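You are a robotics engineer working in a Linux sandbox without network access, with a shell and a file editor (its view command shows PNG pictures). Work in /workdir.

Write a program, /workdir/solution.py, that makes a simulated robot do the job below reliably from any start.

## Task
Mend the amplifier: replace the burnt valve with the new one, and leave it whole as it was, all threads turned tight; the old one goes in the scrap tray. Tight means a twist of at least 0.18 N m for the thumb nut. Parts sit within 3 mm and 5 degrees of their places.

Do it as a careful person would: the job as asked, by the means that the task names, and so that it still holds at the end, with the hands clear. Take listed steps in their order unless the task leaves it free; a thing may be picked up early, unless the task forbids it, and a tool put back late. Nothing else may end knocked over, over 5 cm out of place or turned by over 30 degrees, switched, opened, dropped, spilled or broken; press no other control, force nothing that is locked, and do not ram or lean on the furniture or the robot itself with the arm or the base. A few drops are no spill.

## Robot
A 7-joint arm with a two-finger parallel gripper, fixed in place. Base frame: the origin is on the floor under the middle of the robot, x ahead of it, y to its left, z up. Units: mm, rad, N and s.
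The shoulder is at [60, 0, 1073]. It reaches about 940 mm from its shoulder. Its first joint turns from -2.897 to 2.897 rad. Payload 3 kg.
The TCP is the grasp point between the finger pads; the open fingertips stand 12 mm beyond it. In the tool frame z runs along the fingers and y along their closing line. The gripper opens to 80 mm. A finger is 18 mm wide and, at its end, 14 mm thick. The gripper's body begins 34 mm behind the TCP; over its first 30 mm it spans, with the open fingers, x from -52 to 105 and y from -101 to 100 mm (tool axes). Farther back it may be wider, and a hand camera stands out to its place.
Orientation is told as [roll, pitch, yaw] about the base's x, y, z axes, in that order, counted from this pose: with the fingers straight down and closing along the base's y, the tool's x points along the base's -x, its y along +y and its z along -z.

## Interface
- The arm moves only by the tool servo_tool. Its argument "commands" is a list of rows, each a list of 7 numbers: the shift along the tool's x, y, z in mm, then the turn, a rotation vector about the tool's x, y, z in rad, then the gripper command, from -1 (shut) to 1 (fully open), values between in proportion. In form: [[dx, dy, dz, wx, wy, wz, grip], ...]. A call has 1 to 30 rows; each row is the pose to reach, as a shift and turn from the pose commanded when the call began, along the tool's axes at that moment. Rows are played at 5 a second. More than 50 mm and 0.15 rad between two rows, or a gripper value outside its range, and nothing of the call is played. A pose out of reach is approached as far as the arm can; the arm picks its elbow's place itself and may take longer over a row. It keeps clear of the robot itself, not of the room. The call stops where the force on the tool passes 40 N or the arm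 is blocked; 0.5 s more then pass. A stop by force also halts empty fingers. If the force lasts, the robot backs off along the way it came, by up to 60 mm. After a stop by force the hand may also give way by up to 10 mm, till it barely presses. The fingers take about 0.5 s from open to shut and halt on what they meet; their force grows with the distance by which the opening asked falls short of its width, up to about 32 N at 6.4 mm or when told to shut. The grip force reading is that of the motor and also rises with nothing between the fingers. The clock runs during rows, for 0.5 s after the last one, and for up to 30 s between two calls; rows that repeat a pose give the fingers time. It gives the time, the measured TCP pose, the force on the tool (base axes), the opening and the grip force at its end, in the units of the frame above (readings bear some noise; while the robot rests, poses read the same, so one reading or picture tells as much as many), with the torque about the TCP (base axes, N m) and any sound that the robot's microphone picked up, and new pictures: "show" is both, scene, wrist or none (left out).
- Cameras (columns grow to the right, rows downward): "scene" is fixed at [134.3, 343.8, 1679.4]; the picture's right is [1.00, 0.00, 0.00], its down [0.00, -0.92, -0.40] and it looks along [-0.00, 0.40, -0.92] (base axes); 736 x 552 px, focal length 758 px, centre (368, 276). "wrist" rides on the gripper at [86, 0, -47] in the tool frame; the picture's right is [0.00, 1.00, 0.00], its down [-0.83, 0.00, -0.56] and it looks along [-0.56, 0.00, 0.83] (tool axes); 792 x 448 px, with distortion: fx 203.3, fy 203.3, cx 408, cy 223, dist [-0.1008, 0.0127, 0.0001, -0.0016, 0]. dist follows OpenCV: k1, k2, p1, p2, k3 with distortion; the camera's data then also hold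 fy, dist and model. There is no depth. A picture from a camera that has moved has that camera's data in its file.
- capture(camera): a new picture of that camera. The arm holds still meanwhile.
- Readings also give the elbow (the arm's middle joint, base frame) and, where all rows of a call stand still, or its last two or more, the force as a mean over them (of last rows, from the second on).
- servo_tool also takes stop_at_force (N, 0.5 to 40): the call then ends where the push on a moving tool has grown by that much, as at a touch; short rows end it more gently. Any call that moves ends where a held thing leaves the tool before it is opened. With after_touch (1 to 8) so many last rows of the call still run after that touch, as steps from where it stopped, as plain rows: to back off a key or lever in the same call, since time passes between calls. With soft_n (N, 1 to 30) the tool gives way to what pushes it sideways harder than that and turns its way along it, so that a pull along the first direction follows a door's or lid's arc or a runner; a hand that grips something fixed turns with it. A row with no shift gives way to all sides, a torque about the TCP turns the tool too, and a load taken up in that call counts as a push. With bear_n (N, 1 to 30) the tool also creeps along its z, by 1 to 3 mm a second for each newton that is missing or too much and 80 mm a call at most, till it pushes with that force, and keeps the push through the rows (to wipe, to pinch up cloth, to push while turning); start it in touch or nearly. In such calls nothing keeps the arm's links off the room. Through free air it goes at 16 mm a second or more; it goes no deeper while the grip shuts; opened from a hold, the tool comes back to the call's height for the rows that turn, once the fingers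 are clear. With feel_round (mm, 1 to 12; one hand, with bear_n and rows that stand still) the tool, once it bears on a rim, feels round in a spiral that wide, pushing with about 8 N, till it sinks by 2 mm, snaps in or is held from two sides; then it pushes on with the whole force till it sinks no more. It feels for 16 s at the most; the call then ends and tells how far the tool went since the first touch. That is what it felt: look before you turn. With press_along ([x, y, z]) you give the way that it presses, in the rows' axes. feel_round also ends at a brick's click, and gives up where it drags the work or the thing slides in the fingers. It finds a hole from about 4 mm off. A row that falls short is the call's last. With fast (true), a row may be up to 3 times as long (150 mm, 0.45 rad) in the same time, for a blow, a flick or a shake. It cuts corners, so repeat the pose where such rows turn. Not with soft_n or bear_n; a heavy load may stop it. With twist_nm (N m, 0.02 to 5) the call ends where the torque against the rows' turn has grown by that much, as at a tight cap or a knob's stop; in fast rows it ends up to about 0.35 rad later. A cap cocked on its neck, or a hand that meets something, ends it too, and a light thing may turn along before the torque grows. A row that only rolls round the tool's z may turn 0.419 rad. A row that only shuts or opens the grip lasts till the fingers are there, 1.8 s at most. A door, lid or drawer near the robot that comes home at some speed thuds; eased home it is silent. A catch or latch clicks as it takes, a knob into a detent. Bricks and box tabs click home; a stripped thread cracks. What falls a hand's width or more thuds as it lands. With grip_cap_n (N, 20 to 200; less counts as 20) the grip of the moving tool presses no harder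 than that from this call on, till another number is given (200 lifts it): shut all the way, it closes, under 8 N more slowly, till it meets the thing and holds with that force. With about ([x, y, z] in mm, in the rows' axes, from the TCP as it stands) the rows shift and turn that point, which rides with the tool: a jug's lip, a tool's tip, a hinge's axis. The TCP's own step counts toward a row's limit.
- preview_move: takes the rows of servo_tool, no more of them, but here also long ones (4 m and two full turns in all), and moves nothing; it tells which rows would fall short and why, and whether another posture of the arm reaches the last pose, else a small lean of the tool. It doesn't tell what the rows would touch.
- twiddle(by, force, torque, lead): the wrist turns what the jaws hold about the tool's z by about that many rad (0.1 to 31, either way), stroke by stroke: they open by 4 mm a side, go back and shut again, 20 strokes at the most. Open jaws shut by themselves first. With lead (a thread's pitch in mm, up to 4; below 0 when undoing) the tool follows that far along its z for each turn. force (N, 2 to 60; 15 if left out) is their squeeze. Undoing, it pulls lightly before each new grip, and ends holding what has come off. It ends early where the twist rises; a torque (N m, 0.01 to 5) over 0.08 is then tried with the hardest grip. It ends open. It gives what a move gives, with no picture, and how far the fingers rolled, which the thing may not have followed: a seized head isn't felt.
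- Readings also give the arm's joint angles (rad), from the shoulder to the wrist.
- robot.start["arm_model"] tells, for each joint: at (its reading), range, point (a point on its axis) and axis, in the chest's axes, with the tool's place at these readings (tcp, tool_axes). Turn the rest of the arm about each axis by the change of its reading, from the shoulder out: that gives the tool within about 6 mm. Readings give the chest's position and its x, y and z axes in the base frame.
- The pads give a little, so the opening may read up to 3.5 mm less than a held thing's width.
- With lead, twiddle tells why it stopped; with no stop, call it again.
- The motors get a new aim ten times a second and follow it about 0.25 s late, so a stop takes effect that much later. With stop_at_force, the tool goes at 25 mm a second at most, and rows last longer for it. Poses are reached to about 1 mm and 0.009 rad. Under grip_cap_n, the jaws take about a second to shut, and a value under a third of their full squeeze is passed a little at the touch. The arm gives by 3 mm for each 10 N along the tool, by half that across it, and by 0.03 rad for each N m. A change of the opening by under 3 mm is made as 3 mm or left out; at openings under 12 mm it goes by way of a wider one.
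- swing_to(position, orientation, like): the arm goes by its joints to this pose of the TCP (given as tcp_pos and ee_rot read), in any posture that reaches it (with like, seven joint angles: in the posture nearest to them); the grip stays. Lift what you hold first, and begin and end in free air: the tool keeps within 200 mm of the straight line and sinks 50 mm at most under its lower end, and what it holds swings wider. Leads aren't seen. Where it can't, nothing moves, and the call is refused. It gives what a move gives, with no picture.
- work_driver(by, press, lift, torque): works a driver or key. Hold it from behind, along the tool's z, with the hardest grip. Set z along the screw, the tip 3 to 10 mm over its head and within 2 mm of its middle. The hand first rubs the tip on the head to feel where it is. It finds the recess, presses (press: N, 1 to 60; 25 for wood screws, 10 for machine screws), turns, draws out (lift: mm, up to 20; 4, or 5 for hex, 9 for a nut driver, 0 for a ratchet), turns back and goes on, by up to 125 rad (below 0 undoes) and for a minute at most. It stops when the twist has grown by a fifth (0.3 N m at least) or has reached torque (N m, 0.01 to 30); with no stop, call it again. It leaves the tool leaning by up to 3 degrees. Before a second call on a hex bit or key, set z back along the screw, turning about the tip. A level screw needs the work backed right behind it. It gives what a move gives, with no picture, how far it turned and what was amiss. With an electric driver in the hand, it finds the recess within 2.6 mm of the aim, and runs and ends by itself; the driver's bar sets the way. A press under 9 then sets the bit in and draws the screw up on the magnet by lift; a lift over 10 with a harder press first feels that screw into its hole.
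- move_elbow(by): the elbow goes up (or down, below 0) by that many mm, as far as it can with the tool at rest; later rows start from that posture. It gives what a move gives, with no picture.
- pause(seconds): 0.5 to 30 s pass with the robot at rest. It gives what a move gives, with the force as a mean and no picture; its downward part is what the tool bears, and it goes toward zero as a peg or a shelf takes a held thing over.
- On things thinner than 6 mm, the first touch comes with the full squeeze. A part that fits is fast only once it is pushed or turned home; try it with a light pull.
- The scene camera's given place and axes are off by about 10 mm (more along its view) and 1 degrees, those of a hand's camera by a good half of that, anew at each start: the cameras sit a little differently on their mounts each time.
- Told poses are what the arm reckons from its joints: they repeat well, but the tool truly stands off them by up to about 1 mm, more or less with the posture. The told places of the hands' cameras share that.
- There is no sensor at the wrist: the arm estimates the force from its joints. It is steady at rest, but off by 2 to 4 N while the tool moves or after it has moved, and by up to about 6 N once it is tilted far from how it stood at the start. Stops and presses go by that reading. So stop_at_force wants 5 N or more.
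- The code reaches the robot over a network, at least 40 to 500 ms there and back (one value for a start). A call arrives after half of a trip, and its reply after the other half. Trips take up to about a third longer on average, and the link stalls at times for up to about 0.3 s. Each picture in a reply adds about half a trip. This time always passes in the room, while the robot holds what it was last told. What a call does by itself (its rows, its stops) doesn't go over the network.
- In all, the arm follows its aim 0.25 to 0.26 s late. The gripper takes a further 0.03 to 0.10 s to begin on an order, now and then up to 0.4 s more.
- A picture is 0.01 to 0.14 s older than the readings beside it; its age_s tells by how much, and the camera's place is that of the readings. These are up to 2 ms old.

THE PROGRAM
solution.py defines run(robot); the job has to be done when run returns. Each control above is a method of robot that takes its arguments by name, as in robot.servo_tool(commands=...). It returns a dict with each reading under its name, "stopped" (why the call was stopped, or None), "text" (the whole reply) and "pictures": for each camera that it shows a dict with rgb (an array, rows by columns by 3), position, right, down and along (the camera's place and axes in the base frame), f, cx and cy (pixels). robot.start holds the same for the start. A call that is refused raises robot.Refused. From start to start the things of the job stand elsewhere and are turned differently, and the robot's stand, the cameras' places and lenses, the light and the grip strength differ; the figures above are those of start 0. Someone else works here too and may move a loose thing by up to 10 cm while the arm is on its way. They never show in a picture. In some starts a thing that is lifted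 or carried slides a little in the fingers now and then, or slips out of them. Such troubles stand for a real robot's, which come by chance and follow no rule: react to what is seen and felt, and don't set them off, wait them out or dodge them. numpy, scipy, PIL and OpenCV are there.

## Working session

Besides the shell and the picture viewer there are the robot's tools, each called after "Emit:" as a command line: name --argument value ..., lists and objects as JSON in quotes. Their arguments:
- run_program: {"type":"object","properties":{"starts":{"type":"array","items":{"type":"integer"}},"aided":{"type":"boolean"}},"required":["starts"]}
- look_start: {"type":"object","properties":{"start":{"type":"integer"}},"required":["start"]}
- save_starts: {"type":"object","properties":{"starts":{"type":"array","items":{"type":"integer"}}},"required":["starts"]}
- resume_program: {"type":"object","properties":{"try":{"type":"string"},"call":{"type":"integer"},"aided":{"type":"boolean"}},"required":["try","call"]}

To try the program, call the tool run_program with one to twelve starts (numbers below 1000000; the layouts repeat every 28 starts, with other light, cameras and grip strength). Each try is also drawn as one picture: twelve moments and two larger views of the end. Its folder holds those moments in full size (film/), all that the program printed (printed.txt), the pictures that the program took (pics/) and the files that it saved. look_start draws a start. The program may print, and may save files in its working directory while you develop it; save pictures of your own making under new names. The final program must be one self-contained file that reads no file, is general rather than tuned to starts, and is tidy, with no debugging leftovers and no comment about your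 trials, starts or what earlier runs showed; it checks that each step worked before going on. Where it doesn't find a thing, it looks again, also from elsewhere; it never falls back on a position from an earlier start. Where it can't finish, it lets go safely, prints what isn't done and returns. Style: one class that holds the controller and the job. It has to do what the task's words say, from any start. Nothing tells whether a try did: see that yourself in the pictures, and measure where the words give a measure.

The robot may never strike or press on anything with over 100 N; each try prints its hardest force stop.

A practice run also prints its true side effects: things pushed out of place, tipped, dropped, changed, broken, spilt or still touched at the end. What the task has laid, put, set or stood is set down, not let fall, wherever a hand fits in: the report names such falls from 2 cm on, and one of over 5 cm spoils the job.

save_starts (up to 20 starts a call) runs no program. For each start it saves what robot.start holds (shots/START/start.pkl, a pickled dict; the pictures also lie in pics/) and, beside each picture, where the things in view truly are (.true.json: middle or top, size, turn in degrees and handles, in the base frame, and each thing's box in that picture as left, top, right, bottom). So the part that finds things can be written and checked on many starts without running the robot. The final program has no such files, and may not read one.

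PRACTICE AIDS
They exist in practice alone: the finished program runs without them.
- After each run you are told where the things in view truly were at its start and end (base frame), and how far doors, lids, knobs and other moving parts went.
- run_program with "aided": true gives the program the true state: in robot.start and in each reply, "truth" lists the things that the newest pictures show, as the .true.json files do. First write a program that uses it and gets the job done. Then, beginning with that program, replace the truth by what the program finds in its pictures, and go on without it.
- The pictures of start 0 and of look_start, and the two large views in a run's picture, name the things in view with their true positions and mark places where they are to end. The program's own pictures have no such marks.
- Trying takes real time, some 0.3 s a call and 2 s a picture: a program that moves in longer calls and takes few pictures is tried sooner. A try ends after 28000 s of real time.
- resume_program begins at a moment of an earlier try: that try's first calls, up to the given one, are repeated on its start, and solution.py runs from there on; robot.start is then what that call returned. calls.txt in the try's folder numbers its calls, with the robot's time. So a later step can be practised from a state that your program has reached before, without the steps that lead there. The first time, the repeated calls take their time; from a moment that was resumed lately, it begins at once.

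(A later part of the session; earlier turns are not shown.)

```bash
cd /workdir && cat dev/p2.py && cat dev/wrap.py && cat dev/build.sh
```

```text
def skin(blocks, spacing):
    """Points spread over the faces of boxes."""
    clouds = []
    for box in blocks:
        axes = [np.linspace(-1, 1, int(2 * half / spacing) + 2) for half in box.half]
        grid = np.stack(np.meshgrid(*axes), -1).reshape(-1, 3)
        clouds.append(carry(box.pose, grid[abs(grid).max(1) == 1] * box.half))
    return np.vstack(clouds)


def clearance(points, blocks):
    """The least distance from points to boxes, negative inside one."""
    least = 99.
    for box in blocks:
        outside = abs(carry(inv(box.pose), points)) - box.half
        outside = outside[outside.max(1) < max(least, 0)]
        if len(outside):
            least = min(least, (norm(outside.clip(0), axis=1) + outside.max(1).clip(max=0)).min())
    return least


def rod(radius, heights):
    """Boxes that together nearly fill an upright cylinder."""
    return [block((-.87 * radius, .87 * radius), (-radius / 2, radius / 2), heights, turn(z=k * math.pi / 3))
            for k in range(3)]


def between_pads(pose):
    """A part's pose in the tool frame, once the flat pads have centred and squared it."""
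    y, z = (0, math.copysign(1, pose[1, 1]), 0), pose[:3, 2] * (1, 0, 1) / norm(pose[[0, 2], 2])
    squared = shift(pose[0, 3], 0, pose[2, 3])
    squared[:3, :3] = np.c_[np.cross(y, z), y, z]
    return squared


def overhead(x, y, z, yaw, tilt=0.):
    """A tool pose with the fingers down and the camera looking toward yaw."""
    return shift(x, y, z) @ turn(z=yaw) @ turn(y=tilt) @ FINGERS_DOWN


def sideways(height, azimuth, slope):
    """A tool pose on an upright part's axis, coming from azimuth and pointing down by slope, camera on top."""
    return shift(z=height) @ turn(z=azimuth) @ turn(y=-math.pi / 2 - slope)


def finger_blocks(opening):
    return [block((-9, 9), (side * (opening / 2 + inner), side * (opening / 2 + outer)), z) for side in (-1, 1)
            for inner, outer, z in ((0, 14, (-10, 12)), (2, 23, (-22, -10)), (6, 31, (-34, -22)))]


def hand_points(opening):
    return np.vstack([skin(finger_blocks(opening), 4), HAND_BODY])


FINGERS_DOWN = turn(y=math.pi)
CAMERA_AT = (86, 0, -47)
PALM = block((-52, 6), (-101, 101), (-110, -37))
HAND_BODY = np.vstack([skin([block((-54, 34), (-103, 103), (-70, -32)), block((34, 110), (-24, 24), (-70, -32))], 10),
                       skin([block((-54, 34), (-103, 103), (-110, -70)), block((-55, 55), (-55, 55), (-230, -110))], 25)])

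DECK, CAGE_TOP, CRUISE = 58, 150, 290
SOCKET = shift(36, 0, 47)
THREAD_PITCH, THREAD_LENGTH, TIGHT = .8, 5.5, .18
NUT_HOLD, CAGE_HOLD = 15, 77
AMPLIFIER = [block((-135, 135), (-38, 122), (0, DECK)), block((2, 60), (-56, -38), (0, 44)),
             block((64, 118), (64, 112), (DECK, 106)), block((-124, -54), (62, 114), (DECK, 120)),
             block((-14, 14), (74, 102), (DECK, 110)), block((-50, -22), (-14, 14), (DECK, 128))]
STUD = block((-2.5, 2.5), (-2.5, 2.5), (DECK, 163))
BENCH = block((-700, 900), (-210, 500), (-60, -2))
NEIGHBOURS = block((465, 900), (-210, 300), (0, 50))
TRAY_ROOM = skin([block((-80, 80), (-60, 60), (0, 55)), block((-70, 70), (-110, 110), (50, 120)),
                  block((-150, 150), (-35, 35), (50, 120))], 15)
FREE_BENCH = ((-165, 430), (-195, 115))
SEARCH_AREA = ((-200, 480), (-240, 200))
BENCH_VIEWS = [(20, -130, 300, 1.57), (290, -130, 300, 1.57)]
SPARE_VIEWS = [(150, -200, 280, 1.57), (340, 20, 280, 3.), (-110, -120, 280, .6), (90, 40, 320, 3.75)]

VALVE_BASE, VALVE_PLATE = (lathe((16, 11), (16, 32)), DARK), (lathe((8.5, 40), (8.5, 74)), DARK)
VALVE_DOME = (lathe((14.3, 77), *[(14.3 * math.cos(a), 80 + 12 * math.sin(a)) for a in np.linspace(0, 1.5, 8)]), None)
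VALVE = SimpleNamespace(
    width=27.5, blocks=[block((-10, 10), (-10, 10), (0, 11)), block((-14, 14), (-15, 15), (11, 91))],
    faces=[VALVE_BASE, VALVE_PLATE, VALVE_DOME], held_faces=[VALVE_BASE, VALVE_DOME],
    core=rod(14.5, (12, 31)) + rod(7, (33, 76)) + rod(12.5, (78, 84)),
    tint=DARK, level=15.5, rest=turn(y=math.pi / 2 + .035) @ shift(z=-40.5), yaws=np.radians(range(0, 360, 6)),
    pattern=[((-40, 34), (-22, 22), 0), ((-10, 34), (-14, 14), .15), ((-30, -8), (-16, 16), 1),
             ((0, 34), (-8.5, 8.5), .5), ((-7, 0), (-8, 8), np.nan)])
KNURL = lathe((12.4, 6), (12.4, 16))
CAGE_BLOCK = block((-60, 60), (-27, 27), (0, 92))
HOLDER_BLOCK = block((-30, 30), (-30, 30), (0, 18))
PARTS = {
    'new valve': VALVE,
    'burnt valve': VALVE,
    'nut': SimpleNamespace(
        width=25, blocks=[block((-11, 11), (-11, 11), (0, 16))], faces=[(KNURL, YELLOW)], core=[],
        held_faces=[(KNURL, YELLOW), (lathe((2.4, 16)), DARK)], tint=YELLOW, level=12, rest=shift(z=-12), yaws=[0.],
        pattern=[((-21, 21), (-21, 21), 0), ((-13, 13), (-6, 6), 1), ((-6, 6), (-13, 13), 1), ((-10, 10), (-10, 10), 1)]),
    'cage': SimpleNamespace(
        width=54, blocks=[CAGE_BLOCK], faces=[(corners(CAGE_BLOCK), DARK)], core=[],
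        tint=DARK, level=85, rest=shift(z=-85), yaws=np.radians(range(0, 180, 6)),
        pattern=[((-76, 76), (-42, 42), 0), ((-62, 62), (-29, 29), 1)]),
    'tray': SimpleNamespace(
        blocks=[block((-75, 75), (-55, 55), (0, 2))] + [block((70 * k, 75 * k), (-55, 55), (0, 30)) for k in (-1, 1)]
        + [block((-75, 75), (50 * k, 55 * k), (0, 30)) for k in (-1, 1)],
        faces=[(np.vstack([lathe((13, 0), (14.5, 30)) + [60 * a, 40 * b, 0] for a in (-1, 1) for b in (-1, 1)]), RED)],
        core=[], tint=RED, level=22, rest=shift(z=-22), yaws=np.radians(range(0, 180, 6)),
        pattern=[((-90, 90), (-70, 70), 0), ((-75, 75), (-55, 55), 1)]),
    'holder': SimpleNamespace(
        blocks=[HOLDER_BLOCK], faces=[(corners(HOLDER_BLOCK), WOOD)], core=[],
        tint=WOOD, level=16, rest=shift(z=-16), yaws=np.radians(range(0, 90, 10)),
        pattern=[((-42, 42), (-42, 42), 0), ((-30, 30), (-30, 30), 1), ((-9, 9), (-9, 9), np.nan)]),
}

# The closed amplifier as it shows in a picture: its outlines, and patches with their darkness.
CLOSED_CAGE = placed(shift(z=DECK), [CAGE_BLOCK])
AMPLIFIER_FACES = [(KNURL + [0, 0, CAGE_TOP], YELLOW), (corners(CLOSED_CAGE[0]), DARK),
                   (corners(block((-135, 135), (-38, 122), (DECK, DECK))), None),
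                   (corners(block((-135, 135), (-38, -38), (8, DECK))), BEIGE)]
AMPLIFIER_SHADES = np.array([
    (a, b, z, darkness) for x, y, z, darkness in (
        ((-55, 55), (18, 24), CAGE_TOP, 1), ((-55, 55), (-24, -18), CAGE_TOP, 1), ((-57, -30), (-24, 24), CAGE_TOP, 1),
        ((30, 57), (-24, 24), CAGE_TOP, 1), ((68, 114), (74, 100), 106, 1), ((-120, -58), (74, 100), 120, 1),
        ((85, 130), (-33, 30), DECK, 0), ((-130, -85), (-33, 30), DECK, 0), ((-50, -20), (108, 118), DECK, 0),
        ((25, 55), (108, 118), DECK, 0), ((-125, 125), (-38, -38), 50, -.3), ((-125, 125), (-90, -70), 0, -.2))
    for a in np.linspace(*x, 6) for b in np.linspace(*y, 3)])


# ======== practice-only logging ========
import pickle as _pk, traceback as _tb, time as _time
_Base = Mender
import builtins as _bi
def print(*a):
    _bi.print(*a); t = ' '.join(map(str, a))
    if any(k in t for k in ('TROUBLE', 'MOVED', 'FAILED', 'thud', 'Not done', 'Trying')) and 'SUMMARY' not in t: _ST.notes.append(f'{_ST.calls}:' + t.strip()[-110:])
_fit = fit_outlines
_ST = SimpleNamespace(n=0, calls=0, tag='', truth={}, fits=[], save=True, touched=set(), snaps={}, notes=[], holding=lambda: None)
def _draw(view, pose, faces, blockers):
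    ps = []
    for s, t in faces:
        P, px, n = outline(view, pose, s); seen = carry(pose, P)
        ps.append(px[in_frame(view, px) & ~hidden(seen, view.hand, 3) & ~hidden(seen, placed(pose, blockers), 1)])
    a = np.vstack(ps + [project(view, pose[None, :3, 3]).clip(5, 440)]); x0, y0 = np.maximum(a.min(0) - 25, 0).astype(int); x1, y1 = (a.max(0) + 25).astype(int)
    im = (255 * (view.rgb[y0:y1, x0:x1, ::-1] / 255) ** .7).astype(np.uint8); sc = 320 / max(im.shape[:2])
    im = cv2.resize(im, None, fx=sc, fy=sc, interpolation=cv2.INTER_CUBIC)
    for p in a: cv2.circle(im, tuple(np.round((p - [x0, y0] + .5) * sc - .5).astype(int).tolist()), 1, (0, 255, 0), -1)
    out = np.zeros((322, 322, 3), np.uint8); out[:im.shape[0], :im.shape[1]] = im; return out
def fit_outlines(views, pose_in, faces, spread, reaches, blockers=()):
    x, share = _fit(views, pose_in, faces, spread, reaches, blockers)
    _ST.last = (views[-1], pose_in(x, views[-1]), faces, blockers, share) if views else None
    return x, share
class _Rob:
    def __init__(s, robot): s.r = robot; s.start = robot.start; s.Refused = robot.Refused; s.seen(robot.start)
    def seen(s, r):
        for t in r.get('truth') or []:
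            o = _ST.truth.get(t['name']); c = lambda t: np.array(t.get('centre', t.get('top')))
            if o and t['name'] != 'machine head' and norm(c(o) - c(t)) > 2.5 and t['name'] not in _ST.touched: print('   MOVED', t['name'], o['call'], c(o), '->', _ST.calls, c(t), t.get('yaw'), t.get('tilt'))
            if t['name'] != _ST.holding(): _ST.touched.discard(t['name'])
            _ST.truth[t['name']] = dict(t, call=_ST.calls)
        if _ST.holding(): _ST.touched.add(_ST.holding())
    def __getattr__(s, name):
        def f(**kw):
            try: r = getattr(s.r, name)(**kw)
            except s.Refused as e: _ST.calls += 1; print('   refused', name, e); raise
            _ST.calls += 1; s.seen(r)
            extra = [l for l in r.get('text', '').split('\n') if 'heard' in l]
            st = r.get('stopped')
            if extra or (st and 'as much as was asked' not in st): print('   !', _ST.calls, name, st, extra, r.get('tcp_pos'), r.get('grip_width'))
            return r
        return f
_TN = {'nut': ('thumb nut', 8), 'cage': ('valve cage', 46), 'tray': ('scrap', 4), 'holder': ('valve holder', 9), 'new valve': ('new valve', 45.5), 'burnt valve': ('burnt valve', 45.5)}
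def _f(a, n=1): return str(np.round(np.array(a, float), n).tolist()).replace(' ', '')
class Mender(_Base):
    def __init__(s, robot):
        super().__init__(_Rob(robot)); _ST.holding = lambda: s.held and _TN[s.held][0]; s.tiles = []; s.pics = []
    def shut_on(s, name):
        super().shut_on(name); _ST.touched.add(_TN[name][0])
    def err(s, name, pose):
        t = _ST.truth.get(_TN[name][0])
        if not t or t['call'] < _ST.calls - 1: return ''
        return f"err {_f(carry(pose, [0, 0, _TN[name][1]]) - carry(inv(s.frame), t.get('centre', t.get('top'))))} tilt {t.get('tilt')} vs {math.degrees(math.acos(min(1, pose[2, 2]))):.1f}"
    def tile(s, tag):
        if _ST.last:
            im = _draw(*_ST.last[:4]); cv2.putText(im, f'{_ST.calls} {tag} {_ST.last[4]:.2f}', (3, 14), 0, .45, (0, 0, 255), 1); s.tiles.append(im)
    def look(s, *a, **k):
        v = super().look(*a, **k)
        s.pics.append(dict(call=_ST.calls, stack=[f.name for f in _tb.extract_stack()[-14:-1] if f.name != 'w'], view={**vars(v), 'rgb': v.rgb.astype(np.uint8)}, tool=s.tool, frame=s.frame, mount=s.mount, held=s.held, in_hand=s.in_hand, where=dict(s.where), width=s.reply['grip_width'], truth={k: t for k, t in _ST.truth.items() if t['call'] == _ST.calls}))
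        return v
    def finish(s):
        _pk.dump(s.pics, open('pics.pkl', 'wb')); _pk.dump(_ST.snaps, open('snaps.pkl', 'wb'))
        if s.tiles:
            t = s.tiles + [np.zeros_like(s.tiles[0])] * (-len(s.tiles) % 6); cv2.imwrite('fits.png', np.vstack([np.hstack(t[i:i + 6]) for i in range(0, len(t), 6)]))
def _wrap(name, after=None):
    base = getattr(_Base, name, None)
    if base is None: return
    def w(s, *a, **k):
        if after is None: print(f"{_ST.calls} t{s.reply['time']:.0f} > {name} {[x for x in a if isinstance(x, str)]}")
        if after is None: _ST.snaps[_ST.calls] = _pk.dumps({k: v for k, v in vars(s).items() if k not in ('robot', 'tiles', 'pics', 'reply')})
        before = s.in_hand
        if name in ('twiddle', 'nut_lifts'): _ST.touched.add('thumb nut')
        try: r = base(s, *a, **k)
        except RuntimeError:
            if name == 'confirm': s.tile('FAILED ' + a[0])
            raise
        if after: print('  ', _ST.calls, name, after(s, a, r, before))
        return r
    setattr(Mender, name, w)
for _n in 'find_amplifier plan_side unscrew_nut park lift_cage locate pull_valve lay_in_tray take_new_valve shift_valve slide_valve seat_valve pick_up lower_cage survey start_nut screw_nut tighten_nut recover inspect'.split(): _wrap(_n)
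def _ml(s, a, r, before):
    s.tile(s.held); d = s.in_hand @ inv(before)
    return f"{s.held} share {_ST.last[4]:.2f} moved {_f(d[:3, 3])} {_f(np.degrees(rotvec(d)))} w {s.reply['grip_width']} {s.err(s.held, s.load)}"
_wrap('measure_load', _ml)
def _do(s, a, r, b):
    s.tile('descend ' + a[0]); return f"{a[0]} share {_ST.last[4]:.2f} {s.err(a[0], s.where[a[0]])}"
_wrap('confirm', _do)
_wrap('spot', lambda s, a, r, b: f"{a[0]} {None if r is None else _f(r[:3, 3]) + ' ' + s.err(a[0], r)}")
_wrap('feel', lambda s, a, r, b: f"{r} at {_f(s.tool[:3, 3])} goal {_f(a[0][:3, 3])} F {s.reply['force']}")
_wrap('twiddle', lambda s, a, r, b: f"{_f(s.tool[:3, 3])} {r} rolled {s.reply.get('fingers rolled')} w {s.reply['grip_width']}")
_wrap('stroke', lambda s, a, r, b: f"{r[8:].mean():.3f} {_f(r, 2)}")
_wrap('calibrate', lambda s, a, r, b: f"{r} share {_ST.last and _ST.last[4]:.2f} {s.err('cage', shift(z=DECK)) if 'valve cage' in _ST.truth else ''} mount {_f(s.mount[:3, 3])}")
_wrap('nut_lifts', lambda s, a, r, b: f"{r} {s.reply['force']}")
_wrap('settle_cage', lambda s, a, r, b: f"{r} {_f(s.tool[:3, 3])} goal {_f(a[0][:3, 3])}")
_wrap('let_go', lambda s, a, r, b: f"tool {_f(s.tool[:3, 3])}")
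def run(robot):
    m = Mender(robot); t0 = _time.process_time()
    try: m.mend()
    except Exception: print('FAILED', _tb.format_exc())
    print('END calls', _ST.calls, 'time', m.reply['time'], 'cpu', round(_time.process_time() - t0), 'side', m.side and round(math.degrees(m.side.azimuth)), m.side and _f(m.side.joints, 2))
    m.finish(); print(' ' * 3000 + '\nSUMMARY', _ST.notes, 'done', getattr(m, 'done', 0))
#!/bin/bash
cd /workdir; cat dev/p1.py dev/p2.py dev/p3.py > dev/sol.py
if [ "$1" = final ]; then cp dev/sol.py solution.py; else cat dev/sol.py dev/wrap.py $1 > solution.py; fi
python -c "import solution" && wc -l dev/sol.py
```

```bash
cd /workdir && sed -n 1,440p dev/p3.py
```

```text
class Mender:
    """Controls the arm and does the job."""

    def __init__(self, robot):
        self.robot = robot
        self.reply = robot.start
        self.arm = robot.start['arm_model']
        self.limits = np.array(self.arm['range'])
        self.chest = shift(*robot.start['chest position']) @ np.block(
            [[np.array(robot.start['chest axes']).T, np.zeros((3, 1))], [np.zeros((1, 3)), 1]])
        self.opening = 80.
        self.frame = np.eye(4)   # the amplifier in the robot's base frame
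        self.mount = np.eye(4)   # the hand camera's true pose, seen from its told pose
        self.where = {}          # poses of the things that are not in the hand
        self.home = {}           # poses of the parts as the hand held them on the amplifier
        self.mounted = {'nut', 'cage', 'burnt valve'}
        self.held = None         # the name of the part in the hand
        self.in_hand = None      # its pose in the tool frame
        self.stud = np.zeros(2)  # where the hand feels the stud to be
        self.side = None         # how the hand comes at the valve socket

    # ---- Readings

    @property
    def tool(self):
        pose = shift(*self.reply['tcp_pos'])
        pose[:3, :3] = Rotation.from_euler('xyz', self.reply['ee_rot']).as_matrix()
        return inv(self.frame) @ pose @ FINGERS_DOWN

    @property
    def load(self):
        """The pose of the part in the hand."""
        return self.tool @ self.in_hand

    def view(self, picture, on_hand=True, of_load=False):
        told = shift(*picture['position'])
        told[:3, :3] = Rotation.from_matrix(np.array([picture[k] for k in ('right', 'down', 'along')]).T).as_matrix()
        eye = inv(told @ self.mount if on_hand else told) @ self.frame
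        hand = finger_blocks(self.reply['grip_width']) + [PALM]
        if self.held and not of_load:
            hand += placed(self.in_hand, PARTS[self.held].blocks)
        return SimpleNamespace(
            rgb=picture['rgb'].astype(np.float32), told=told, eye=eye,
            focal=np.array([picture['f'], picture.get('fy', picture['f'])]),
            centre=np.array([picture['cx'], picture['cy']]), dist=picture.get('dist', [0.] * 5),
            hand=placed(eye @ self.tool, hand) if on_hand else [])

    def look(self, camera='wrist', of_load=False):
        return self.view(self.robot.capture(camera=camera)['pictures'][camera], camera == 'wrist', of_load)

    # ---- The arm's kinematics

    def links(self, joints):
        """The tool's pose, and each joint's axis and a point on it."""
        pose, axes, points = inv(self.frame) @ self.chest, [], []
        for angle, at, axis, point in zip(joints, self.arm['at'], self.arm['axis'], self.arm['point']):
            axes.append(pose[:3, :3] @ axis)
            points.append(carry(pose, point))
            step = turn(*np.multiply(axis, angle - at))
            step[:3, 3] = point - step[:3, :3] @ point
            pose = pose @ step
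        tool = shift(*self.arm['tcp'])
        tool[:3, :3] = np.array(self.arm['tool_axes']).T
        return pose @ tool, np.array(axes), np.array(points)

    @property
    def shoulder(self):
        return carry(inv(self.frame) @ self.chest, self.arm['point'][0])

    def outward(self, x, y):
        """The direction from the shoulder to a place."""
        return math.atan2(y - self.shoulder[1], x - self.shoulder[0])

    def raised(self, pose, height):
        """A tool pose lifted to a height, and moved outward where the elbow could not fold enough."""
        lift = max(0, height - pose[2, 3])
        way = (carry(pose, (0, 0, -210)) - self.shoulder)[:2]
        return shift(*way / norm(way) * np.clip(370 - norm(way), 0, lift * .6), lift) @ pose

    def posture(self, goal, seed=None):
        """Joint angles that reach a pose well inside their ranges, or None."""
        middle, half = self.limits.mean(1), np.ptp(self.limits, axis=1) / 2
        x, y, _ = (self.frame @ goal)[:3, 3] - self.chest[:3, 3] - self.arm['point'][0]
        wrists = [0] if goal[2, 2] < -.7 else [-1.8, 1.8]
        seeds = [[math.atan2(y, x), .3, 0, 1.9, wrist, .9, roll] for wrist in wrists for roll in (-2.7, -.8, 1.1)]
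        best, least = None, np.inf
        for joints in np.array(seeds if seed is None else [seed], float):
            for step in range(45):
                tool, axes, points = self.links(joints)
                miss = np.r_[(goal - tool)[:3, 3] / 300, rotvec(goal @ inv(tool))]
                slope = np.vstack([np.cross(axes, tool[:3, 3] - points).T / 300, axes.T])
                inverse = slope.T @ inv(slope @ slope.T + 1e-3 * np.eye(6))
                strain = (joints - middle) / half
                relax = (-strain ** 9 * [1, 1, 1, 0, 1, 1, 1] - [0, 0, .4 * joints[2], 0, 0, 0, 0]) * .4 * (step < 36)
                change = inverse @ miss + relax - inverse @ (slope @ relax)
                joints = np.clip(joints + change / max(1, abs(change).max() / .4), *(self.limits + [.03, -.03]).T)
            cost = (strain ** 10).sum() + .1 * joints[2] ** 2
            if norm(miss) < .003 and cost < least:
                best, least = joints, cost
        return best

    def arm_points(self, joints):
        """Points on the forearm and wrist."""
        tool, _, points = self.links(joints)
        spine = np.vstack([np.linspace(points[3], points[5], 8), np.linspace(points[5], carry(tool, (0, 0, -210)), 3)])
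        ball = np.array([p for p in itertools.product((-1, 0, 1), repeat=3) if any(p)])
        return (spine[:, None] + 62 * ball / norm(ball, axis=1, keepdims=True)).reshape(-1, 3)

    def obstacles(self, *ignored):
        behind = max([128.] + [max(corners(b)[:, 1]) + 5 for b in self.blocks_of('tray')])
        leaflet = block((-300, 900), (0, 200), (0, 310), shift(y=behind) @ turn(x=-.45))
        things = [b for name in self.where if name not in ignored for b in self.blocks_of(name)]
        return AMPLIFIER + [STUD, BENCH, NEIGHBOURS, leaflet] + things

    def blocks_of(self, name):
        return placed(self.where[name], PARTS[name].blocks) if name in self.where else []

    # ---- Motion

    def play(self, rows, **options):
        """Plays rows of shifts and turns in the tool frame. Returns whether they ran to their end."""
        commands = [[*map(float, row), self.opening / 40 - 1] for row in rows]
        self.reply = self.robot.servo_tool(commands=commands, **options)
        return not self.reply['stopped']

    def jaws(self, opening):
        self.opening = float(opening)
        self.play(np.zeros((2, 6)))

    def nudge(self, x=0., y=0., z=0., yaw=0., **options):
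        """A small step from the commanded pose, along the amplifier's axes."""
        axes = self.tool[:3, :3].T
        return self.play([np.r_[axes @ (x, y, z), axes @ (0, 0, yaw)]], **options)

    def move(self, goal, step=30., **options):
        """Goes straight to a pose. Returns whether nothing stopped the arm."""
        for _ in range(8):
            way = inv(self.tool) @ goal
            way = np.r_[way[:3, 3], rotvec(way)]
            count = max(1, math.ceil(max(norm(way[:3]) / step, norm(way[3:]) / .14)))
            if not self.play([way * k / count for k in range(1, min(count, 30) + 1)], **options):
                return False
            if count <= 30:
                break
        return True

    def miss(self, goal):
        """How far the tool is from a pose, with a degree counted as a millimetre."""
        way = inv(self.tool) @ goal
        return max(norm(way[:3, 3]), math.degrees(norm(rotvec(way))))

    def arrive(self, goal, within=1.5):
        """Goes straight to a pose through free air and settles there."""
        for _ in range(4):
            if self.miss(goal) < within or not self.move(goal):
                break
        self.check_grip()
        if self.miss(goal) > 4:
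            raise RuntimeError('the arm could not reach its goal')

    def feel(self, goal, force=8., step=1.5):
        """Creeps to a pose. Returns whether something stopped the hand twice at the same place."""
        last = None
        for _ in range(5):
            if self.move(goal, step, stop_at_force=force):
                self.check_grip()
                return False
            self.check_grip()
            if last is not None and norm((self.tool - last)[:3, 3]) < 1:
                break
            last = self.tool
        return True

    def rise(self, height):
        if self.tool[2, 3] < height - 3:
            self.move(shift(z=height - self.tool[2, 3]) @ self.tool)
        self.check_grip()

    def swing(self, goal, joints):
        """Goes to a posture with all joints turning evenly, in legs that are short enough to keep to that way."""
        start = np.array(self.reply['joint angles'])
        legs = math.ceil(abs((joints - start) * [1, 1, 1, 1, 1, 1, .4]).max() + 1e-6)
        for like in np.linspace(start, joints, legs + 1)[1:]:
            pose = self.frame @ (goal if np.allclose(like, joints) else self.links(like)[0])
            self.reply = self.robot.swing_to(
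                position=pose[:3, 3].tolist(), like=like.tolist(),
                orientation=Rotation.from_matrix((pose @ FINGERS_DOWN)[:3, :3]).as_euler('xyz').tolist())
            self.check_grip()
            if self.miss(inv(self.frame) @ pose) > 10:
                raise RuntimeError('the arm was stopped on its way')

    def cross_to(self, goal, joints):
        """Goes up and swings over to above a pose, at the lowest height that clears everything.
        Returns whether there was such a way."""
        blocks, points = self.obstacles(), hand_points(self.reply['grip_width'])[::3]
        if self.held:
            points = np.vstack([points, carry(self.in_hand, skin(PARTS[self.held].blocks, 10))])
        lowest = min(self.tool[2, 3], goal[2, 3])
        for height in np.arange(lowest, max(lowest + 1, CRUISE + 150), 25):
            lifts = [np.linspace(pose, self.raised(pose, height), 10) for pose in (self.tool, goal)]
            first, last = self.posture(lifts[0][-1], self.reply['joint angles']), self.posture(lifts[1][-1], joints)
            if first is None or last is None or any(
                    clearance(np.vstack([carry(self.links(q)[0], points), self.arm_points(q)]), blocks) < 22
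                    for q in np.linspace(first, last, 25)):
                continue
            gaps = [[clearance(carry(pose, points), blocks) for pose in lift] for lift in lifts]
            if all(min(gap) > min(gap[0] - 3, 10) for gap in gaps):
                if self.miss(lifts[0][-1]) > 3:
                    self.move(lifts[0][-1])
                    self.check_grip()
                try:
                    self.swing(lifts[1][-1], last)
                    return True
                except self.robot.Refused:
                    continue
        return False

    def travel(self, goal, joints=None, within=1.5):
        """Goes to a pose from above, if need be by way of the middle of the bench."""
        joints = self.posture(goal, joints)
        if joints is None:
            raise RuntimeError('a pose is out of reach')
        if not self.cross_to(goal, joints):
            middle = overhead(80, 0, CRUISE + 50, self.outward(80, 0))
            if not (self.cross_to(middle, self.posture(middle)) and self.cross_to(goal, joints)):
                raise RuntimeError('there is no free way to a pose')
        self.arrive(goal, within)

    def look_from(self, x, y, z, yaw, tilt=0.):
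        """A picture with the hand camera at that place, or None if it can't get there."""
        for change in (0, .5, -.5):
            goal = shift(x, y, z) @ overhead(0, 0, 0, yaw + change, tilt) @ shift(*np.negative(CAMERA_AT))
            if clearance(carry(goal, hand_points(self.opening)), self.obstacles()) > 15 and \
                    self.posture(goal) is not None:
                self.travel(goal)
                return self.look()
        return None

    def look_at(self, x, y, height):
        """Up to two pictures of a place, from nearly above it."""
        yaws = self.outward(x, y) + np.array([-.6, .6, -1.5, 1.5, -2.4, 2.4])
        views = (self.look_from(x - 45 * math.cos(yaw), y - 45 * math.sin(yaw), height, yaw) for yaw in yaws)
        return list(itertools.islice(filter(None, views), 2))

    # ---- Finding the amplifier

    def spot_amplifier(self, view):
        """The amplifier's pose in the view's frame of reference, or None. It shows by its nut on the dark cage."""
        eye = inv(view.eye)[:3, 3]
        level = (inv(self.frame) @ self.chest)[2, 3] - 170
        reach = (eye[2] - level) * 1.6
        rgb, points, valid = ground_plan(view, level, [(c - reach, c + reach) for c in eye[:2]], 3)
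        score, _ = match_plan(shade(rgb, YELLOW), valid, PARTS['nut'].pattern, [0.], 3, .05)
        best, highest = None, .5
        darkness = AMPLIFIER_SHADES[:, 3]
        for cell in peaks(score, 10, .25):
            poses = [shift(*eye + (points[cell] - eye) * scale) @ turn(z=yaw) @ shift(z=-CAGE_TOP - 12)
                     for scale in np.linspace(.7, 1.3, 19) for yaw in np.radians(range(0, 360, 5))]
            pixels = np.array([project(view, carry(view.eye @ pose, AMPLIFIER_SHADES[:, :3])) for pose in poses])
            seen = shade(colours(view, pixels), DARK)
            likeness = seen @ (darkness - darkness.mean()) / len(darkness) / darkness.std() / np.sqrt(seen.var(1) + .01)
            if likeness.max() > .4:
                guess = poses[likeness.argmax()]
                x, share = fit_outlines([view], lambda x, v: v.eye @ guess @ shift(*x[:3]) @ turn(z=x[3]),
                                        AMPLIFIER_FACES, [30, 30, 60, .1], (12, 8, 4, 2), AMPLIFIER + CLOSED_CAGE)
                if share > highest:
                    best, highest = guess @ shift(*x[:3]) @ turn(z=x[3]), share
        return best

    def sightings(self):
        """Yields poses of the amplifier in the base frame: from the first pictures, then from a sweep of the arm."""
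        start, pictures = self.tool, self.robot.start['pictures']
        views = [self.view(pictures['scene'], False), self.view(pictures['wrist'])]
        for angle in (None, .7, -.7, 1.4, -1.4, 2.1, -2.1):
            if angle is not None:
                self.frame, self.where = np.eye(4), {}
                goal = turn(z=angle) @ start
                joints = self.posture(goal)
                if joints is None:
                    continue
                self.rise(start[2, 3])
                self.swing(goal, joints)
                views = [self.look('scene'), self.look()]
            yield from [pose for pose in [self.spot_amplifier(view) for view in views] if pose is not None]

    def find_amplifier(self):
        """Makes the amplifier the frame of reference and calibrates the hand camera on it."""
        for self.frame in self.sightings():
            self.where = {'burnt valve': SOCKET, 'cage': shift(z=DECK), 'nut': shift(z=CAGE_TOP)}
            view = self.look_from(0, -150, 370, 1.57)
            pose = view and self.spot_amplifier(view)
            if pose is not None and norm(pose[:3, 3]) < 120:
                self.frame = self.frame @ pose
                if self.calibrate([view]):
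                    return self.plan_side()
        raise RuntimeError('the amplifier was not found')

    def calibrate(self, views):
        spots = [(-110, -70, 290, .3), (0, -250, 250, 1.57, -.5), (120, -30, 290, 3.), (80, 60, 310, 3.9),
                 (-30, -20, 310, 1.57, .35), (-70, 50, 310, -.7)] + BENCH_VIEWS
        views = views + [view for view in (self.look_from(*spot) for spot in spots) if view]
        share = 0
        for count, reaches in ((1, (20, 10)), (2, (10, 6)), (4, (5, 3, 2, 2))):
            x, share = fit_outlines(
                views, lambda x, v: inv(v.told @ self.mount @ motion(x)) @ self.frame @ shift(*x[6:9]) @ turn(z=x[9]),
                AMPLIFIER_FACES[:count], [5] * 3 + [.01] * 3 + [10] * 3 + [.05], reaches, AMPLIFIER + CLOSED_CAGE)
            self.mount, self.frame = self.mount @ motion(x), self.frame @ shift(*x[6:9]) @ turn(z=x[9])
        for view in views:
            view.eye = inv(view.told @ self.mount) @ self.frame
        if share < .6 or len(views) < 5:
            self.mount = np.eye(4)
            return False
        self.note_things(views[-2:])
        return True

    # ---- Finding loose things

    def screens(self, name):
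        """The boxes that may hide a thing."""
        return AMPLIFIER + (self.blocks_of('cage') if name != 'cage' else [])

    def refine(self, name, pose, views, reaches=(4, 3, 2), rise=.3):
        """Fits a resting thing's place and yaw to the views. Returns its pose and how well it fits."""
        def moved(x):
            return shift(*pose[:3, 3] + x[:3]) @ turn(z=x[3]) @ shift(*-pose[:3, 3]) @ pose

        x, share = fit_outlines(views, lambda x, view: view.eye @ moved(x), PARTS[name].faces,
                                [5, 5, rise, .15 if name != 'nut' else 1e-6], reaches,
                                placed(inv(pose), self.screens(name)) + PARTS[name].core)
        return moved(x), share

    def is_burnt(self, pose, view):
        """Whether a valve's glass is brown."""
        glass = np.array([(0, 0, z) for z in range(44, 72, 2)])
        red, _, blue = np.median(colours(view, project(view, carry(view.eye @ pose, glass))[None])[0], 0)
        return red > 1.45 * blue

    def spot(self, name, views, area=SEARCH_AREA, floor=0.):
        """The pose of a thing that rests at that height within the area, or None."""
        part, best, highest = PARTS[name], None, .3
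        for view in views:
            rgb, points, valid = ground_plan(view, floor + part.level, area, 2)
            screens = placed(view.eye, self.screens(name))
            valid &= ~hidden(carry(view.eye, points.reshape(-1, 3)), screens, 0).reshape(valid.shape)
            if valid.sum() < 200:
                continue
            score, yaws = match_plan(shade(rgb, part.tint), valid, part.pattern, part.yaws, 2, .08)
            for cell in peaks(score, 3, .35):
                pose, share = self.refine(name, shift(*points[cell]) @ turn(z=yaws[cell]) @ part.rest, views,
                                          (4, 3, 2) if part is VALVE else (10, 5, 3, 2))
                if part is VALVE and self.is_burnt(pose, view) != (name == 'burnt valve'):
                    continue
                if share * score[cell] > highest:
                    best, highest = pose, share * score[cell]
        if name == 'cage' and best is not None and best[:3, 0] @ self.where[name][:3, 0] < 0:
            return best @ turn(z=math.pi)
        return best

    def note_things(self, views):
        """Brings the places of the loose things up to date, as far as the views show them."""
        for name in PARTS:
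            if name != self.held and name not in self.mounted:
                pose = self.spot(name, views)
                if pose is not None:
                    self.where[name] = pose

    def survey(self):
        self.note_things([view for view in (self.look_from(*spot) for spot in BENCH_VIEWS) if view])

    def guesses(self, name):
        """Yields where a thing may be: where it was, then where it shows in views from more and more sides."""
        if name in self.where:
            yield self.where[name]
        views = []
        for spots in [BENCH_VIEWS] + [[spot] for spot in SPARE_VIEWS]:
            views = views[-1:] + [view for view in (self.look_from(*spot) for spot in spots) if view]
            pose = self.spot(name, views)
            if pose is not None:
                yield pose

    def locate(self, name):
        """Finds a loose thing and measures its pose from near by. Returns the views that show it."""
        for guess in self.guesses(name):
            x, y, _ = carry(guess, corners(PARTS[name].blocks[0]).mean(0) if name == 'tray' else inv(PARTS[name].rest)[:3, 3])
            views = self.look_at(x, y, 290 if name in ('cage', 'tray') else 225)
            pose = self.spot(name, views, ((x - 150, x + 150), (y - 150, y + 150)))
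            if pose is not None:
                self.where[name] = pose
                if norm((pose - guess)[:2, 3]) < 30:
                    return views
                return self.locate(name)
        raise RuntimeError(f'the {name} was not found')

    def confirm(self, name, views=()):
        """Checks in a new picture that a thing is still where it was, and measures it again."""
        view = self.look()
        pose, share = self.refine(name, self.where[name], [view], (8, 4, 2))
        if share < .35 or norm((pose - self.where[name])[:2, 3]) > 7:
            raise RuntimeError(f'the {name} is no longer where it was')
        self.where[name], _ = self.refine(name, self.where[name], [*views, view])

    # ---- Taking and laying down

    def check_grip(self):
        if self.held and self.reply['grip_width'] < 15:
            name, self.where[self.held], self.held = self.held, self.load, None
            raise RuntimeError(f'the {name} slipped out of the fingers')

    def shut_on(self, name):
        self.jaws(0)
        if abs(self.reply['grip_width'] - PARTS[name].width) > 6:
            raise RuntimeError(f'the fingers missed the {name}')
        self.held, self.in_hand = name, between_pads(inv(self.tool) @ self.where.pop(name))

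    def let_go(self, opening):
        if self.held:
            self.where[self.held], self.held = self.load, None
        self.jaws(opening)

    def measure_load(self):
        """Measures how the part sits between the fingers."""
        view, part, guess = self.look(of_load=True), PARTS[self.held], self.in_hand
        x, _ = fit_outlines([view], lambda x, v: v.eye @ self.tool @ motion(x) @ guess,
                            getattr(part, 'held_faces', part.faces), [3, 1, 3, .01, .05, .02], (10, 6, 3, 2, 2), part.core)
        self.in_hand = between_pads(motion(x) @ guess)

    def descend_on(self, name, hold, opening, views=()):
        """Brings the open fingers round a thing, after a last look from just above it."""
        self.jaws(opening)
        self.travel(shift(z=45) @ self.where[name] @ hold)
        self.confirm(name, views)
        goal = self.where[name] @ hold
        self.arrive(shift(z=32) @ goal, .5)
        if self.feel(goal, step=3) and self.tool[2, 3] > goal[2, 3] + 4:
            raise RuntimeError(f'something is in the way of the fingers at the {name}')
        self.arrive(shift(z=max(0, self.tool[2, 3] - goal[2, 3])) @ goal, .6)

    def choose(self, options):
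```

```bash
cd /workdir && sed -n 440,839p dev/p3.py
```

```text
    def choose(self, options):
        """The best of (score, tool pose, ...) options that the arm reaches, at ease if it can. None if there is none."""
        strained = None
        for option in sorted(options, key=lambda option: -option[0])[:60]:
            joints = self.posture(option[1])
            if joints is not None:
                hover = shift(z=45) @ option[1]
                above = [self.posture(self.raised(hover, hover[2, 3] + z), joints) for z in (0, 60, 160)]
                if all(q is not None for q in above):
                    if abs(np.array(above + [joints])[..., None] - self.limits).min() > .15:
                        return option
                    strained = strained or option
        return strained

    def lay_down(self, goal, opening, into=None):
        """Lowers the held part at a tool pose till it rests, lets go and rises."""
        self.travel(shift(z=45) @ goal, within=.8)
        if into:
            self.confirm(into)
        if self.feel(shift(z=12) @ goal, step=4):
            raise RuntimeError(f'something is in the way of the {self.held}')
        if not self.feel(shift(z=-12) @ goal, 7):
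            raise RuntimeError(f'nothing bears the {self.held}')
        self.let_go(opening)
        self.rise(self.tool[2, 3] + 45)

    def park(self):
        """Sets the nut or the cage down on a free part of the bench, out of the way of the work to come."""
        part, opening = PARTS[self.held], PARTS[self.held].width + 20
        blocks, options = [b for b in self.obstacles() if b is not BENCH], []
        points = np.vstack([carry(inv(self.in_hand), hand_points(opening)[::3]), skin(part.blocks, 10)])
        needed = [self.side.points]
        if 'tray' in self.where:
            needed.append(carry(self.where['tray'], TRAY_ROOM))
        needed = np.vstack(needed)
        wanted = carry(self.where.get('new valve', shift(z=500)) @ sideways(62, math.pi, .14), hand_points(44))
        tool_yaw = math.atan2(*inv(self.in_hand)[1::-1, 0])
        (x0, x1), (y0, y1) = FREE_BENCH
        for x, y, yaw in itertools.product(range(x0, x1, 20), range(y0, y1, 20), np.arange(4) * math.pi / 2):
            pose = shift(x, y) @ turn(z=yaw - tool_yaw)
            foot = carry(pose, corners(part.blocks[0]))
            edge = min(foot[:, 0].min() - x0, x1 - foot[:, 0].max(), foot[:, 1].min() - y0, y1 - foot[:, 1].max())
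            if edge < 0 or clearance(foot, blocks) < 12:
                continue
            there = placed(pose, part.blocks)
            gap = min(clearance(carry(pose, points), blocks), clearance(needed, there))
            if gap > 8:
                score = 2 * min(gap, 25) + np.clip(clearance(wanted, there), 0, 25) + min(edge, 40) / 3
                turned = norm(rotvec(pose @ inv(self.load)))
                options.append((score - turned + (x if self.held == 'nut' else -x) / 60, pose @ inv(self.in_hand)))
        choice = self.choose(options)
        if choice is None:
            raise RuntimeError(f'there is no room for the {self.held}')
        self.lay_down(choice[1], opening)

    def pick_up(self, name, height):
        """Takes the nut or the cage from the bench, from above."""
        views, opening = self.locate(name), PARTS[name].width + 20
        blocks, points = [b for b in self.obstacles(name) if b is not BENCH], hand_points(opening)
        holds = [overhead(0, 0, height, yaw) for yaw in np.radians(range(0, 360, 30 if name == 'nut' else 180))]
        options = [(min(clearance(carry(self.where[name] @ hold, points), blocks), 20)
                    - norm(rotvec(inv(self.tool) @ self.where[name] @ hold)), self.where[name] @ hold, hold)
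                   for hold in holds]
        choice = self.choose([option for option in options if option[0] > 0])
        if choice is None:
            raise RuntimeError(f'the fingers have no room round the {name}')
        self.descend_on(name, choice[2], opening, views)
        self.shut_on(name)
        self.rise(self.tool[2, 3] + 30)

    def peck(self, goals, clear, depth):
        """Lowers the held part toward one tool pose after another, till it comes within a depth of one.
        Returns that pose, or None."""
        for goal in goals:
            self.arrive(shift(z=clear) @ goal, .35)
            self.feel(goal, 7)
            if self.tool[2, 3] < goal[2, 3] + depth:
                return goal
            self.rise(goal[2, 3] + clear + 3)
        return None

    # ---- The nut

    def over_stud(self, height):
        """The tool's pose over the stud, with the wrist in the middle of its range."""
        return overhead(*self.stud, height, self.outward(*self.stud) + .3)

    def twiddle(self, **options):
        self.reply = self.robot.twiddle(**options)
        self.opening = 0. if self.reply['grip_width'] < 30 else 36.
        return self.reply['stopped'] or ''

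    def nut_lifts(self):
        """Whether a light pull raises the nut. If so, the fingers keep it."""
        start = self.tool
        self.jaws(0)
        if self.reply['grip_width'] > 20 and not self.feel(shift(z=8) @ start, 7, 1) and self.reply['force'][2] > -5:
            return True
        self.jaws(36)
        self.arrive(start, .6)
        return False

    def unscrew_nut(self):
        self.descend_on('nut', inv(self.where['nut']) @ self.over_stud(CAGE_TOP + NUT_HOLD), 42)
        centres, risen = [], 0
        for _ in range(8):
            stop = self.twiddle(by=-10.5, force=20, lead=-THREAD_PITCH, **({'torque': .6} if risen < 1 else {}))
            if 'come off' in stop:
                break
            centres.append(self.tool[:2, 3])
            self.stud = np.mean(centres, 0)
            risen = min(THREAD_LENGTH, risen + abs(self.reply['fingers rolled']) * THREAD_PITCH / math.tau)
            self.arrive(self.over_stud(CAGE_TOP + NUT_HOLD + risen), .6)
            if (stop or risen == THREAD_LENGTH) and self.nut_lifts():
                break
        else:
            raise RuntimeError('the nut does not come off')
        self.held, self.in_hand = 'nut', FINGERS_DOWN @ shift(z=-NUT_HOLD)
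        self.mounted.remove('nut')
        del self.where['nut']
        self.rise(CAGE_TOP + 50)
        self.measure_load()
        self.home['nut'] = self.in_hand

    def start_nut(self):
        """Lowers the held nut over the stud onto the start of its thread."""
        self.travel(self.over_stud(CAGE_TOP + 45))
        self.measure_load()
        x, _, z = self.in_hand[:3, 3]
        rings = [(r * math.cos(a), r * math.sin(a)) for r in (1.3, 2.6) for a in np.arange(0, math.tau, 1.4 / r)]
        goals = [self.over_stud(CAGE_TOP) @ shift(dx - x, dy, -z) for dx, dy in [(0, 0)] + rings]
        if self.peck(goals, 17, THREAD_LENGTH + 3) is None:
            raise RuntimeError('the nut does not go over the stud')
        self.where['nut'], self.held = shift(*self.stud, CAGE_TOP), None
        self.mounted.add('nut')

    def screw_nut(self):
        for _ in range(8):
            stop = self.twiddle(by=12.5, force=15, lead=THREAD_PITCH, torque=.22)
            self.arrive(self.over_stud(max(self.tool[2, 3], CAGE_TOP + NUT_HOLD)), .6)
            if stop:
                return

    def stroke(self, count):
        """Turns the wrist clockwise in small steps. Returns the twist read after each."""
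        twists = []
        for _ in range(count):
            self.nudge(yaw=-.04)
            twists.append(self.reply['moment'][2])
        return np.array(twists)

    def tighten_nut(self):
        start = self.over_stud(CAGE_TOP + NUT_HOLD) @ turn(z=-.4)
        self.arrive(start, .5)
        idle = self.stroke(20)[4:].mean()
        for _ in range(4):
            self.arrive(start, .5)
            self.jaws(0)
            twist = self.stroke(20)[8:].mean() - idle
            self.jaws(40)
            if twist > TIGHT + .04:
                return
        raise RuntimeError('the nut does not come tight')

    # ---- The cage

    def lift_cage(self):
        holds = [overhead(0, 0, CAGE_HOLD, yaw) for yaw in (math.pi, 0)]
        choice = self.choose([(-k, self.where['cage'] @ hold, hold) for k, hold in enumerate(holds)])
        self.descend_on('cage', choice[2], 74)
        self.shut_on('cage')
        self.measure_load()
        self.home['cage'] = shift(self.load[0, 3], (self.load[1, 3] + self.stud[1]) / 2, self.load[2, 3])
        self.mounted.remove('cage')
        self.move(shift(z=20) @ self.tool, 5)
        self.rise(CAGE_TOP + 120)

    def settle_cage(self, goal):
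        """Wiggles the cage under a light push till it drops between its tabs. Returns whether it is down."""
        for size in (.8, 1.4, 2., 2.8, None):
            if self.tool[2, 3] < goal[2, 3] + 1.5 or size is None:
                return self.tool[2, 3] < goal[2, 3] + 1.5
            self.move(shift(z=self.tool[2, 3] - goal[2, 3]) @ goal)
            self.play([(0, size * math.sin(k * math.tau / 6), 0, 0, 0, size * .012 * math.sin(k * math.tau / 30))
                       for k in range(1, 31)], bear_n=5)

    def lower_cage(self):
        self.measure_load()
        self.travel(shift(z=135) @ self.home['cage'] @ inv(self.in_hand))
        self.measure_load()
        goal = self.home['cage'] @ inv(self.in_hand)
        self.arrive(shift(z=115) @ goal, .5)
        if self.feel(shift(z=20) @ goal, step=4):
            raise RuntimeError('the cage does not go over the valves')
        goal = self.peck([shift(dx, 0, -4) @ goal for dx in (0, 1.5, -1.5, 3, -3)], 22, 11)
        if goal is None or not self.settle_cage(shift(z=4) @ goal):
            raise RuntimeError('the cage does not sit down')
        self.let_go(74)
        self.mounted.add('cage')
        self.rise(CAGE_TOP + 50)

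    # ---- The valves

    def plan_side(self):
        """Chooses the direction from which the hand takes a valve in the socket."""
        best = -np.inf
        blocks = self.obstacles('cage', 'nut', 'burnt valve')
        for azimuth in np.radians([-35, -42, -50, -57, -87, -92]):
            goal = SOCKET @ sideways(65, azimuth, .14)
            joints = self.posture(goal)
            if joints is None or self.posture(shift(z=130) @ goal @ shift(z=-60), joints) is None:
                continue
            hand = np.vstack([carry(goal @ shift(z=-back), hand_points(34)) for back in (0, 30, 60)])
            arm = np.vstack([self.arm_points(joints), carry(shift(*-60 * goal[:3, 2]), self.arm_points(joints))])
            gap = min(clearance(hand, blocks), clearance(arm, blocks) - 5)
            score = min(gap, 5) + 20 * min(.4, abs(joints[:, None] - self.limits).min())
            if gap > 1 and score > best:
                best, self.side = score, SimpleNamespace(azimuth=azimuth, joints=joints, points=np.vstack([hand, arm]))
        if self.side is None:
            raise RuntimeError('the valve socket is out of reach')

    def pull_valve(self):
        seated = SOCKET @ turn(z=self.side.azimuth + math.pi)
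        hold = sideways(65, math.pi, .14)
        self.jaws(34)
        self.travel(seated @ hold @ shift(z=-55), self.side.joints)
        self.where['burnt valve'], _ = self.refine('burnt valve', seated, [self.look()], (5, 3, 2))
        goal = shift(*self.where['burnt valve'][:3, 3]) @ turn(z=self.side.azimuth + math.pi) @ hold
        self.arrive(goal @ shift(z=-30), .5)
        self.feel(goal, step=3)
        self.arrive(goal, .5)
        self.shut_on('burnt valve')
        self.measure_load()
        self.home['valve'] = shift(*self.load[:3, 3]) @ turn(z=self.side.azimuth + math.pi)
        self.move(shift(z=25) @ self.tool, 2)
        self.mounted.remove('burnt valve')
        self.rise(self.tool[2, 3] + 80)

    def lying(self, x, y, floor, yaw):
        return shift(x, y, floor + VALVE.level) @ turn(z=yaw) @ VALVE.rest

    def lay_in_tray(self):
        self.locate('tray')
        self.measure_load()
        tray, blocks, points = self.where['tray'], self.obstacles(), hand_points(42)
        valve, options = skin(VALVE.blocks, 8), []
        walls = self.blocks_of('tray')[1:]
        for x, y, yaw, dip in itertools.product((-15, -5, 5, 15), (-12, 0, 12), np.radians([0, 25, 155, 180, 205, 335]),
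                                                (0, .07)):
            pose = tray @ self.lying(x, y, 4, yaw) @ shift(z=11) @ turn(y=-dip) @ shift(z=-11)
            goal = pose @ inv(self.in_hand)
            gap = min(clearance(carry(shift(z=2) @ goal, points), blocks) + 3, clearance(carry(pose, valve), walls))
            options.append((gap - 10 * dip, goal))
        choice = self.choose([option for option in options if option[0] > 2])
        if choice is None:
            raise RuntimeError('the hand has no room over the tray')
        self.lay_down(choice[1], 42, 'tray')

    def valve_holds(self, pose, holds, openings):
        """Options (clearance, tool pose, hold, opening) for taking a lying valve."""
        blocks = [b for b in self.obstacles('new valve') if b is not BENCH]
        return [(min(clearance(carry(pose @ hold, hand_points(opening)), blocks), opening / 2 - 14) - penalty,
                 pose @ hold, hold, opening) for hold, penalty in holds for opening in openings]

    def take_new_valve(self):
        """Takes the new valve near its dome, with the camera on the dome's side, as the socket needs it."""
        ready = [(shift(x=-1.5) @ sideways(height, math.pi, slope), abs(height - 63) / 8 + abs(slope - .14) * 10)
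                 for height in (60, 63, 66, 69) for slope in (.08, .14)]
        for _ in range(4):
            views = self.locate('new valve')
            self.note_things(views)
            pose = self.where['new valve']
            choice = self.choose([o for o in self.valve_holds(pose, ready, (36, 44)) if o[0] > 2])
            if choice:
                self.descend_on('new valve', *choice[2:], views)
                self.shut_on('new valve')
                self.rise(self.tool[2, 3] + 30)
                self.measure_load()
                return
            self.shift_valve(views, ready[3:4])
        raise RuntimeError('the new valve cannot be taken')

    def shift_valve(self, views, ready):
        """Lays a badly placed valve where the hand has room to take it well."""
        pose = self.where['new valve']
        for lift in (1.5, 17):
            holds = [(shift(x=-lift) @ sideways(height, math.pi, 0) @ turn(z=flip) @ turn(y=lean), abs(height - 45) / 20)
                     for height in (40, 47, 54, 61, 68) for flip in (0, math.pi) for lean in (0, .15)]
            choice = self.choose([o for o in self.valve_holds(pose, holds, (36, 44)) if o[0] > .5])
            if choice:
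                break
        else:
            raise RuntimeError('the fingers have no room round the new valve')
        self.descend_on('new valve', *choice[2:], views)
        self.shut_on('new valve')
        (x0, x1), (y0, y1) = FREE_BENCH
        blocks, options = [b for b in self.obstacles() if b is not BENCH], []
        valve = skin(VALVE.blocks, 10)
        for x, y, yaw in itertools.product(range(x0 + 55, x1 - 50, 25), range(y0 + 55, y1 - 50, 25), np.radians(range(0, 360, 45))):
            spot = self.lying(x, y, 0, yaw)
            if clearance(carry(spot, valve), blocks) > 25:
                gap = clearance(np.vstack([carry(spot @ hold, hand_points(44)[::3]) for hold in (ready[0][0], inv(self.in_hand))]), blocks)
                cost = norm((spot - pose)[:3, 3]) / 30 + norm(rotvec(inv(pose) @ spot))
                options.append((min(gap, 15) - cost, spot @ ready[0][0], spot))
        choice = self.choose(options)
        if choice is None:
            raise RuntimeError('there is no room for the new valve')
        self.rise(self.tool[2, 3] + 20)
        self.lay_down(choice[2] @ inv(self.in_hand), 44)

    def seat_valve(self):
        seat = self.home['valve']
        self.travel(shift(z=75) @ seat @ inv(self.in_hand), self.side.joints)
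        self.measure_load()
        offsets = [(0, 0), (2, 0), (-2, 0), (0, 2), (0, -2), (4, 0), (-4, 0), (2, 2), (2, -2), (-2, 2), (-2, -2)]
        goal = self.peck([seat @ shift(dx, dy) @ inv(self.in_hand) for dx, dy in offsets], 17, 8)
        if goal is None:
            raise RuntimeError('the valve does not go into the socket')
        for _ in range(25):
            self.nudge(z=-1.2)
            if 'snap' in self.reply['text'] or self.reply['force'][2] > 28 or self.tool[2, 3] < goal[2, 3] - 4:
                break
        if 'snap' not in self.reply['text']:
            raise RuntimeError('the valve does not snap home')
        self.let_go(34)
        self.mounted.add('new valve')
        self.move(self.tool @ shift(z=-55), 10)

    # ---- The job

    def remove_nut(self):
        if 'nut' in self.mounted:
            self.unscrew_nut()
        elif not self.held:
            self.pick_up('nut', NUT_HOLD)
        self.park()

    def remove_cage(self):
        if 'cage' in self.mounted:
            self.lift_cage()
        elif not self.held:
            self.pick_up('cage', CAGE_HOLD)
        self.park()

    def scrap_valve(self):
        if 'burnt valve' in self.mounted:
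            self.survey()
            self.pull_valve()
        elif not self.held:
            raise RuntimeError('lost')
        self.lay_in_tray()

    def fit_valve(self):
        if not self.held:
            self.take_new_valve()
        self.seat_valve()

    def fit_cage(self):
        if not self.held:
            self.pick_up('cage', CAGE_HOLD)
        self.lower_cage()

    def fit_nut(self):
        if 'nut' in self.mounted:
            self.descend_on('nut', inv(self.where['nut']) @ self.over_stud(CAGE_TOP + NUT_HOLD), 42)
        else:
            if not self.held:
                self.pick_up('nut', NUT_HOLD)
            self.start_nut()
        self.screw_nut()
        self.tighten_nut()
        self.rise(CRUISE)

    def recover(self):
        """Gets the hand clear and looks over the bench again."""
        if not self.held and self.reply['grip_width'] > 15:
            self.jaws(min(80, max(self.opening, self.reply['grip_width'] + 8)))
        self.move(self.raised(self.tool, self.tool[2, 3] + 110), 10)
        self.check_grip()
        self.survey()

    def mend(self):
        steps = [self.find_amplifier, self.remove_nut, self.remove_cage, self.scrap_valve, self.fit_valve, self.fit_cage,
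                 self.fit_nut]
        for step in steps[getattr(self, 'done', 0):]:
            for _ in range(3):
                try:
                    step()
                    break
                except RuntimeError as trouble:
                    print('TROUBLE', trouble)
                    self.recover()
            else:
                print('NOT DONE')
                return
            self.done = getattr(self, 'done', 0) + 1


def run(robot):
    Mender(robot).mend()
```

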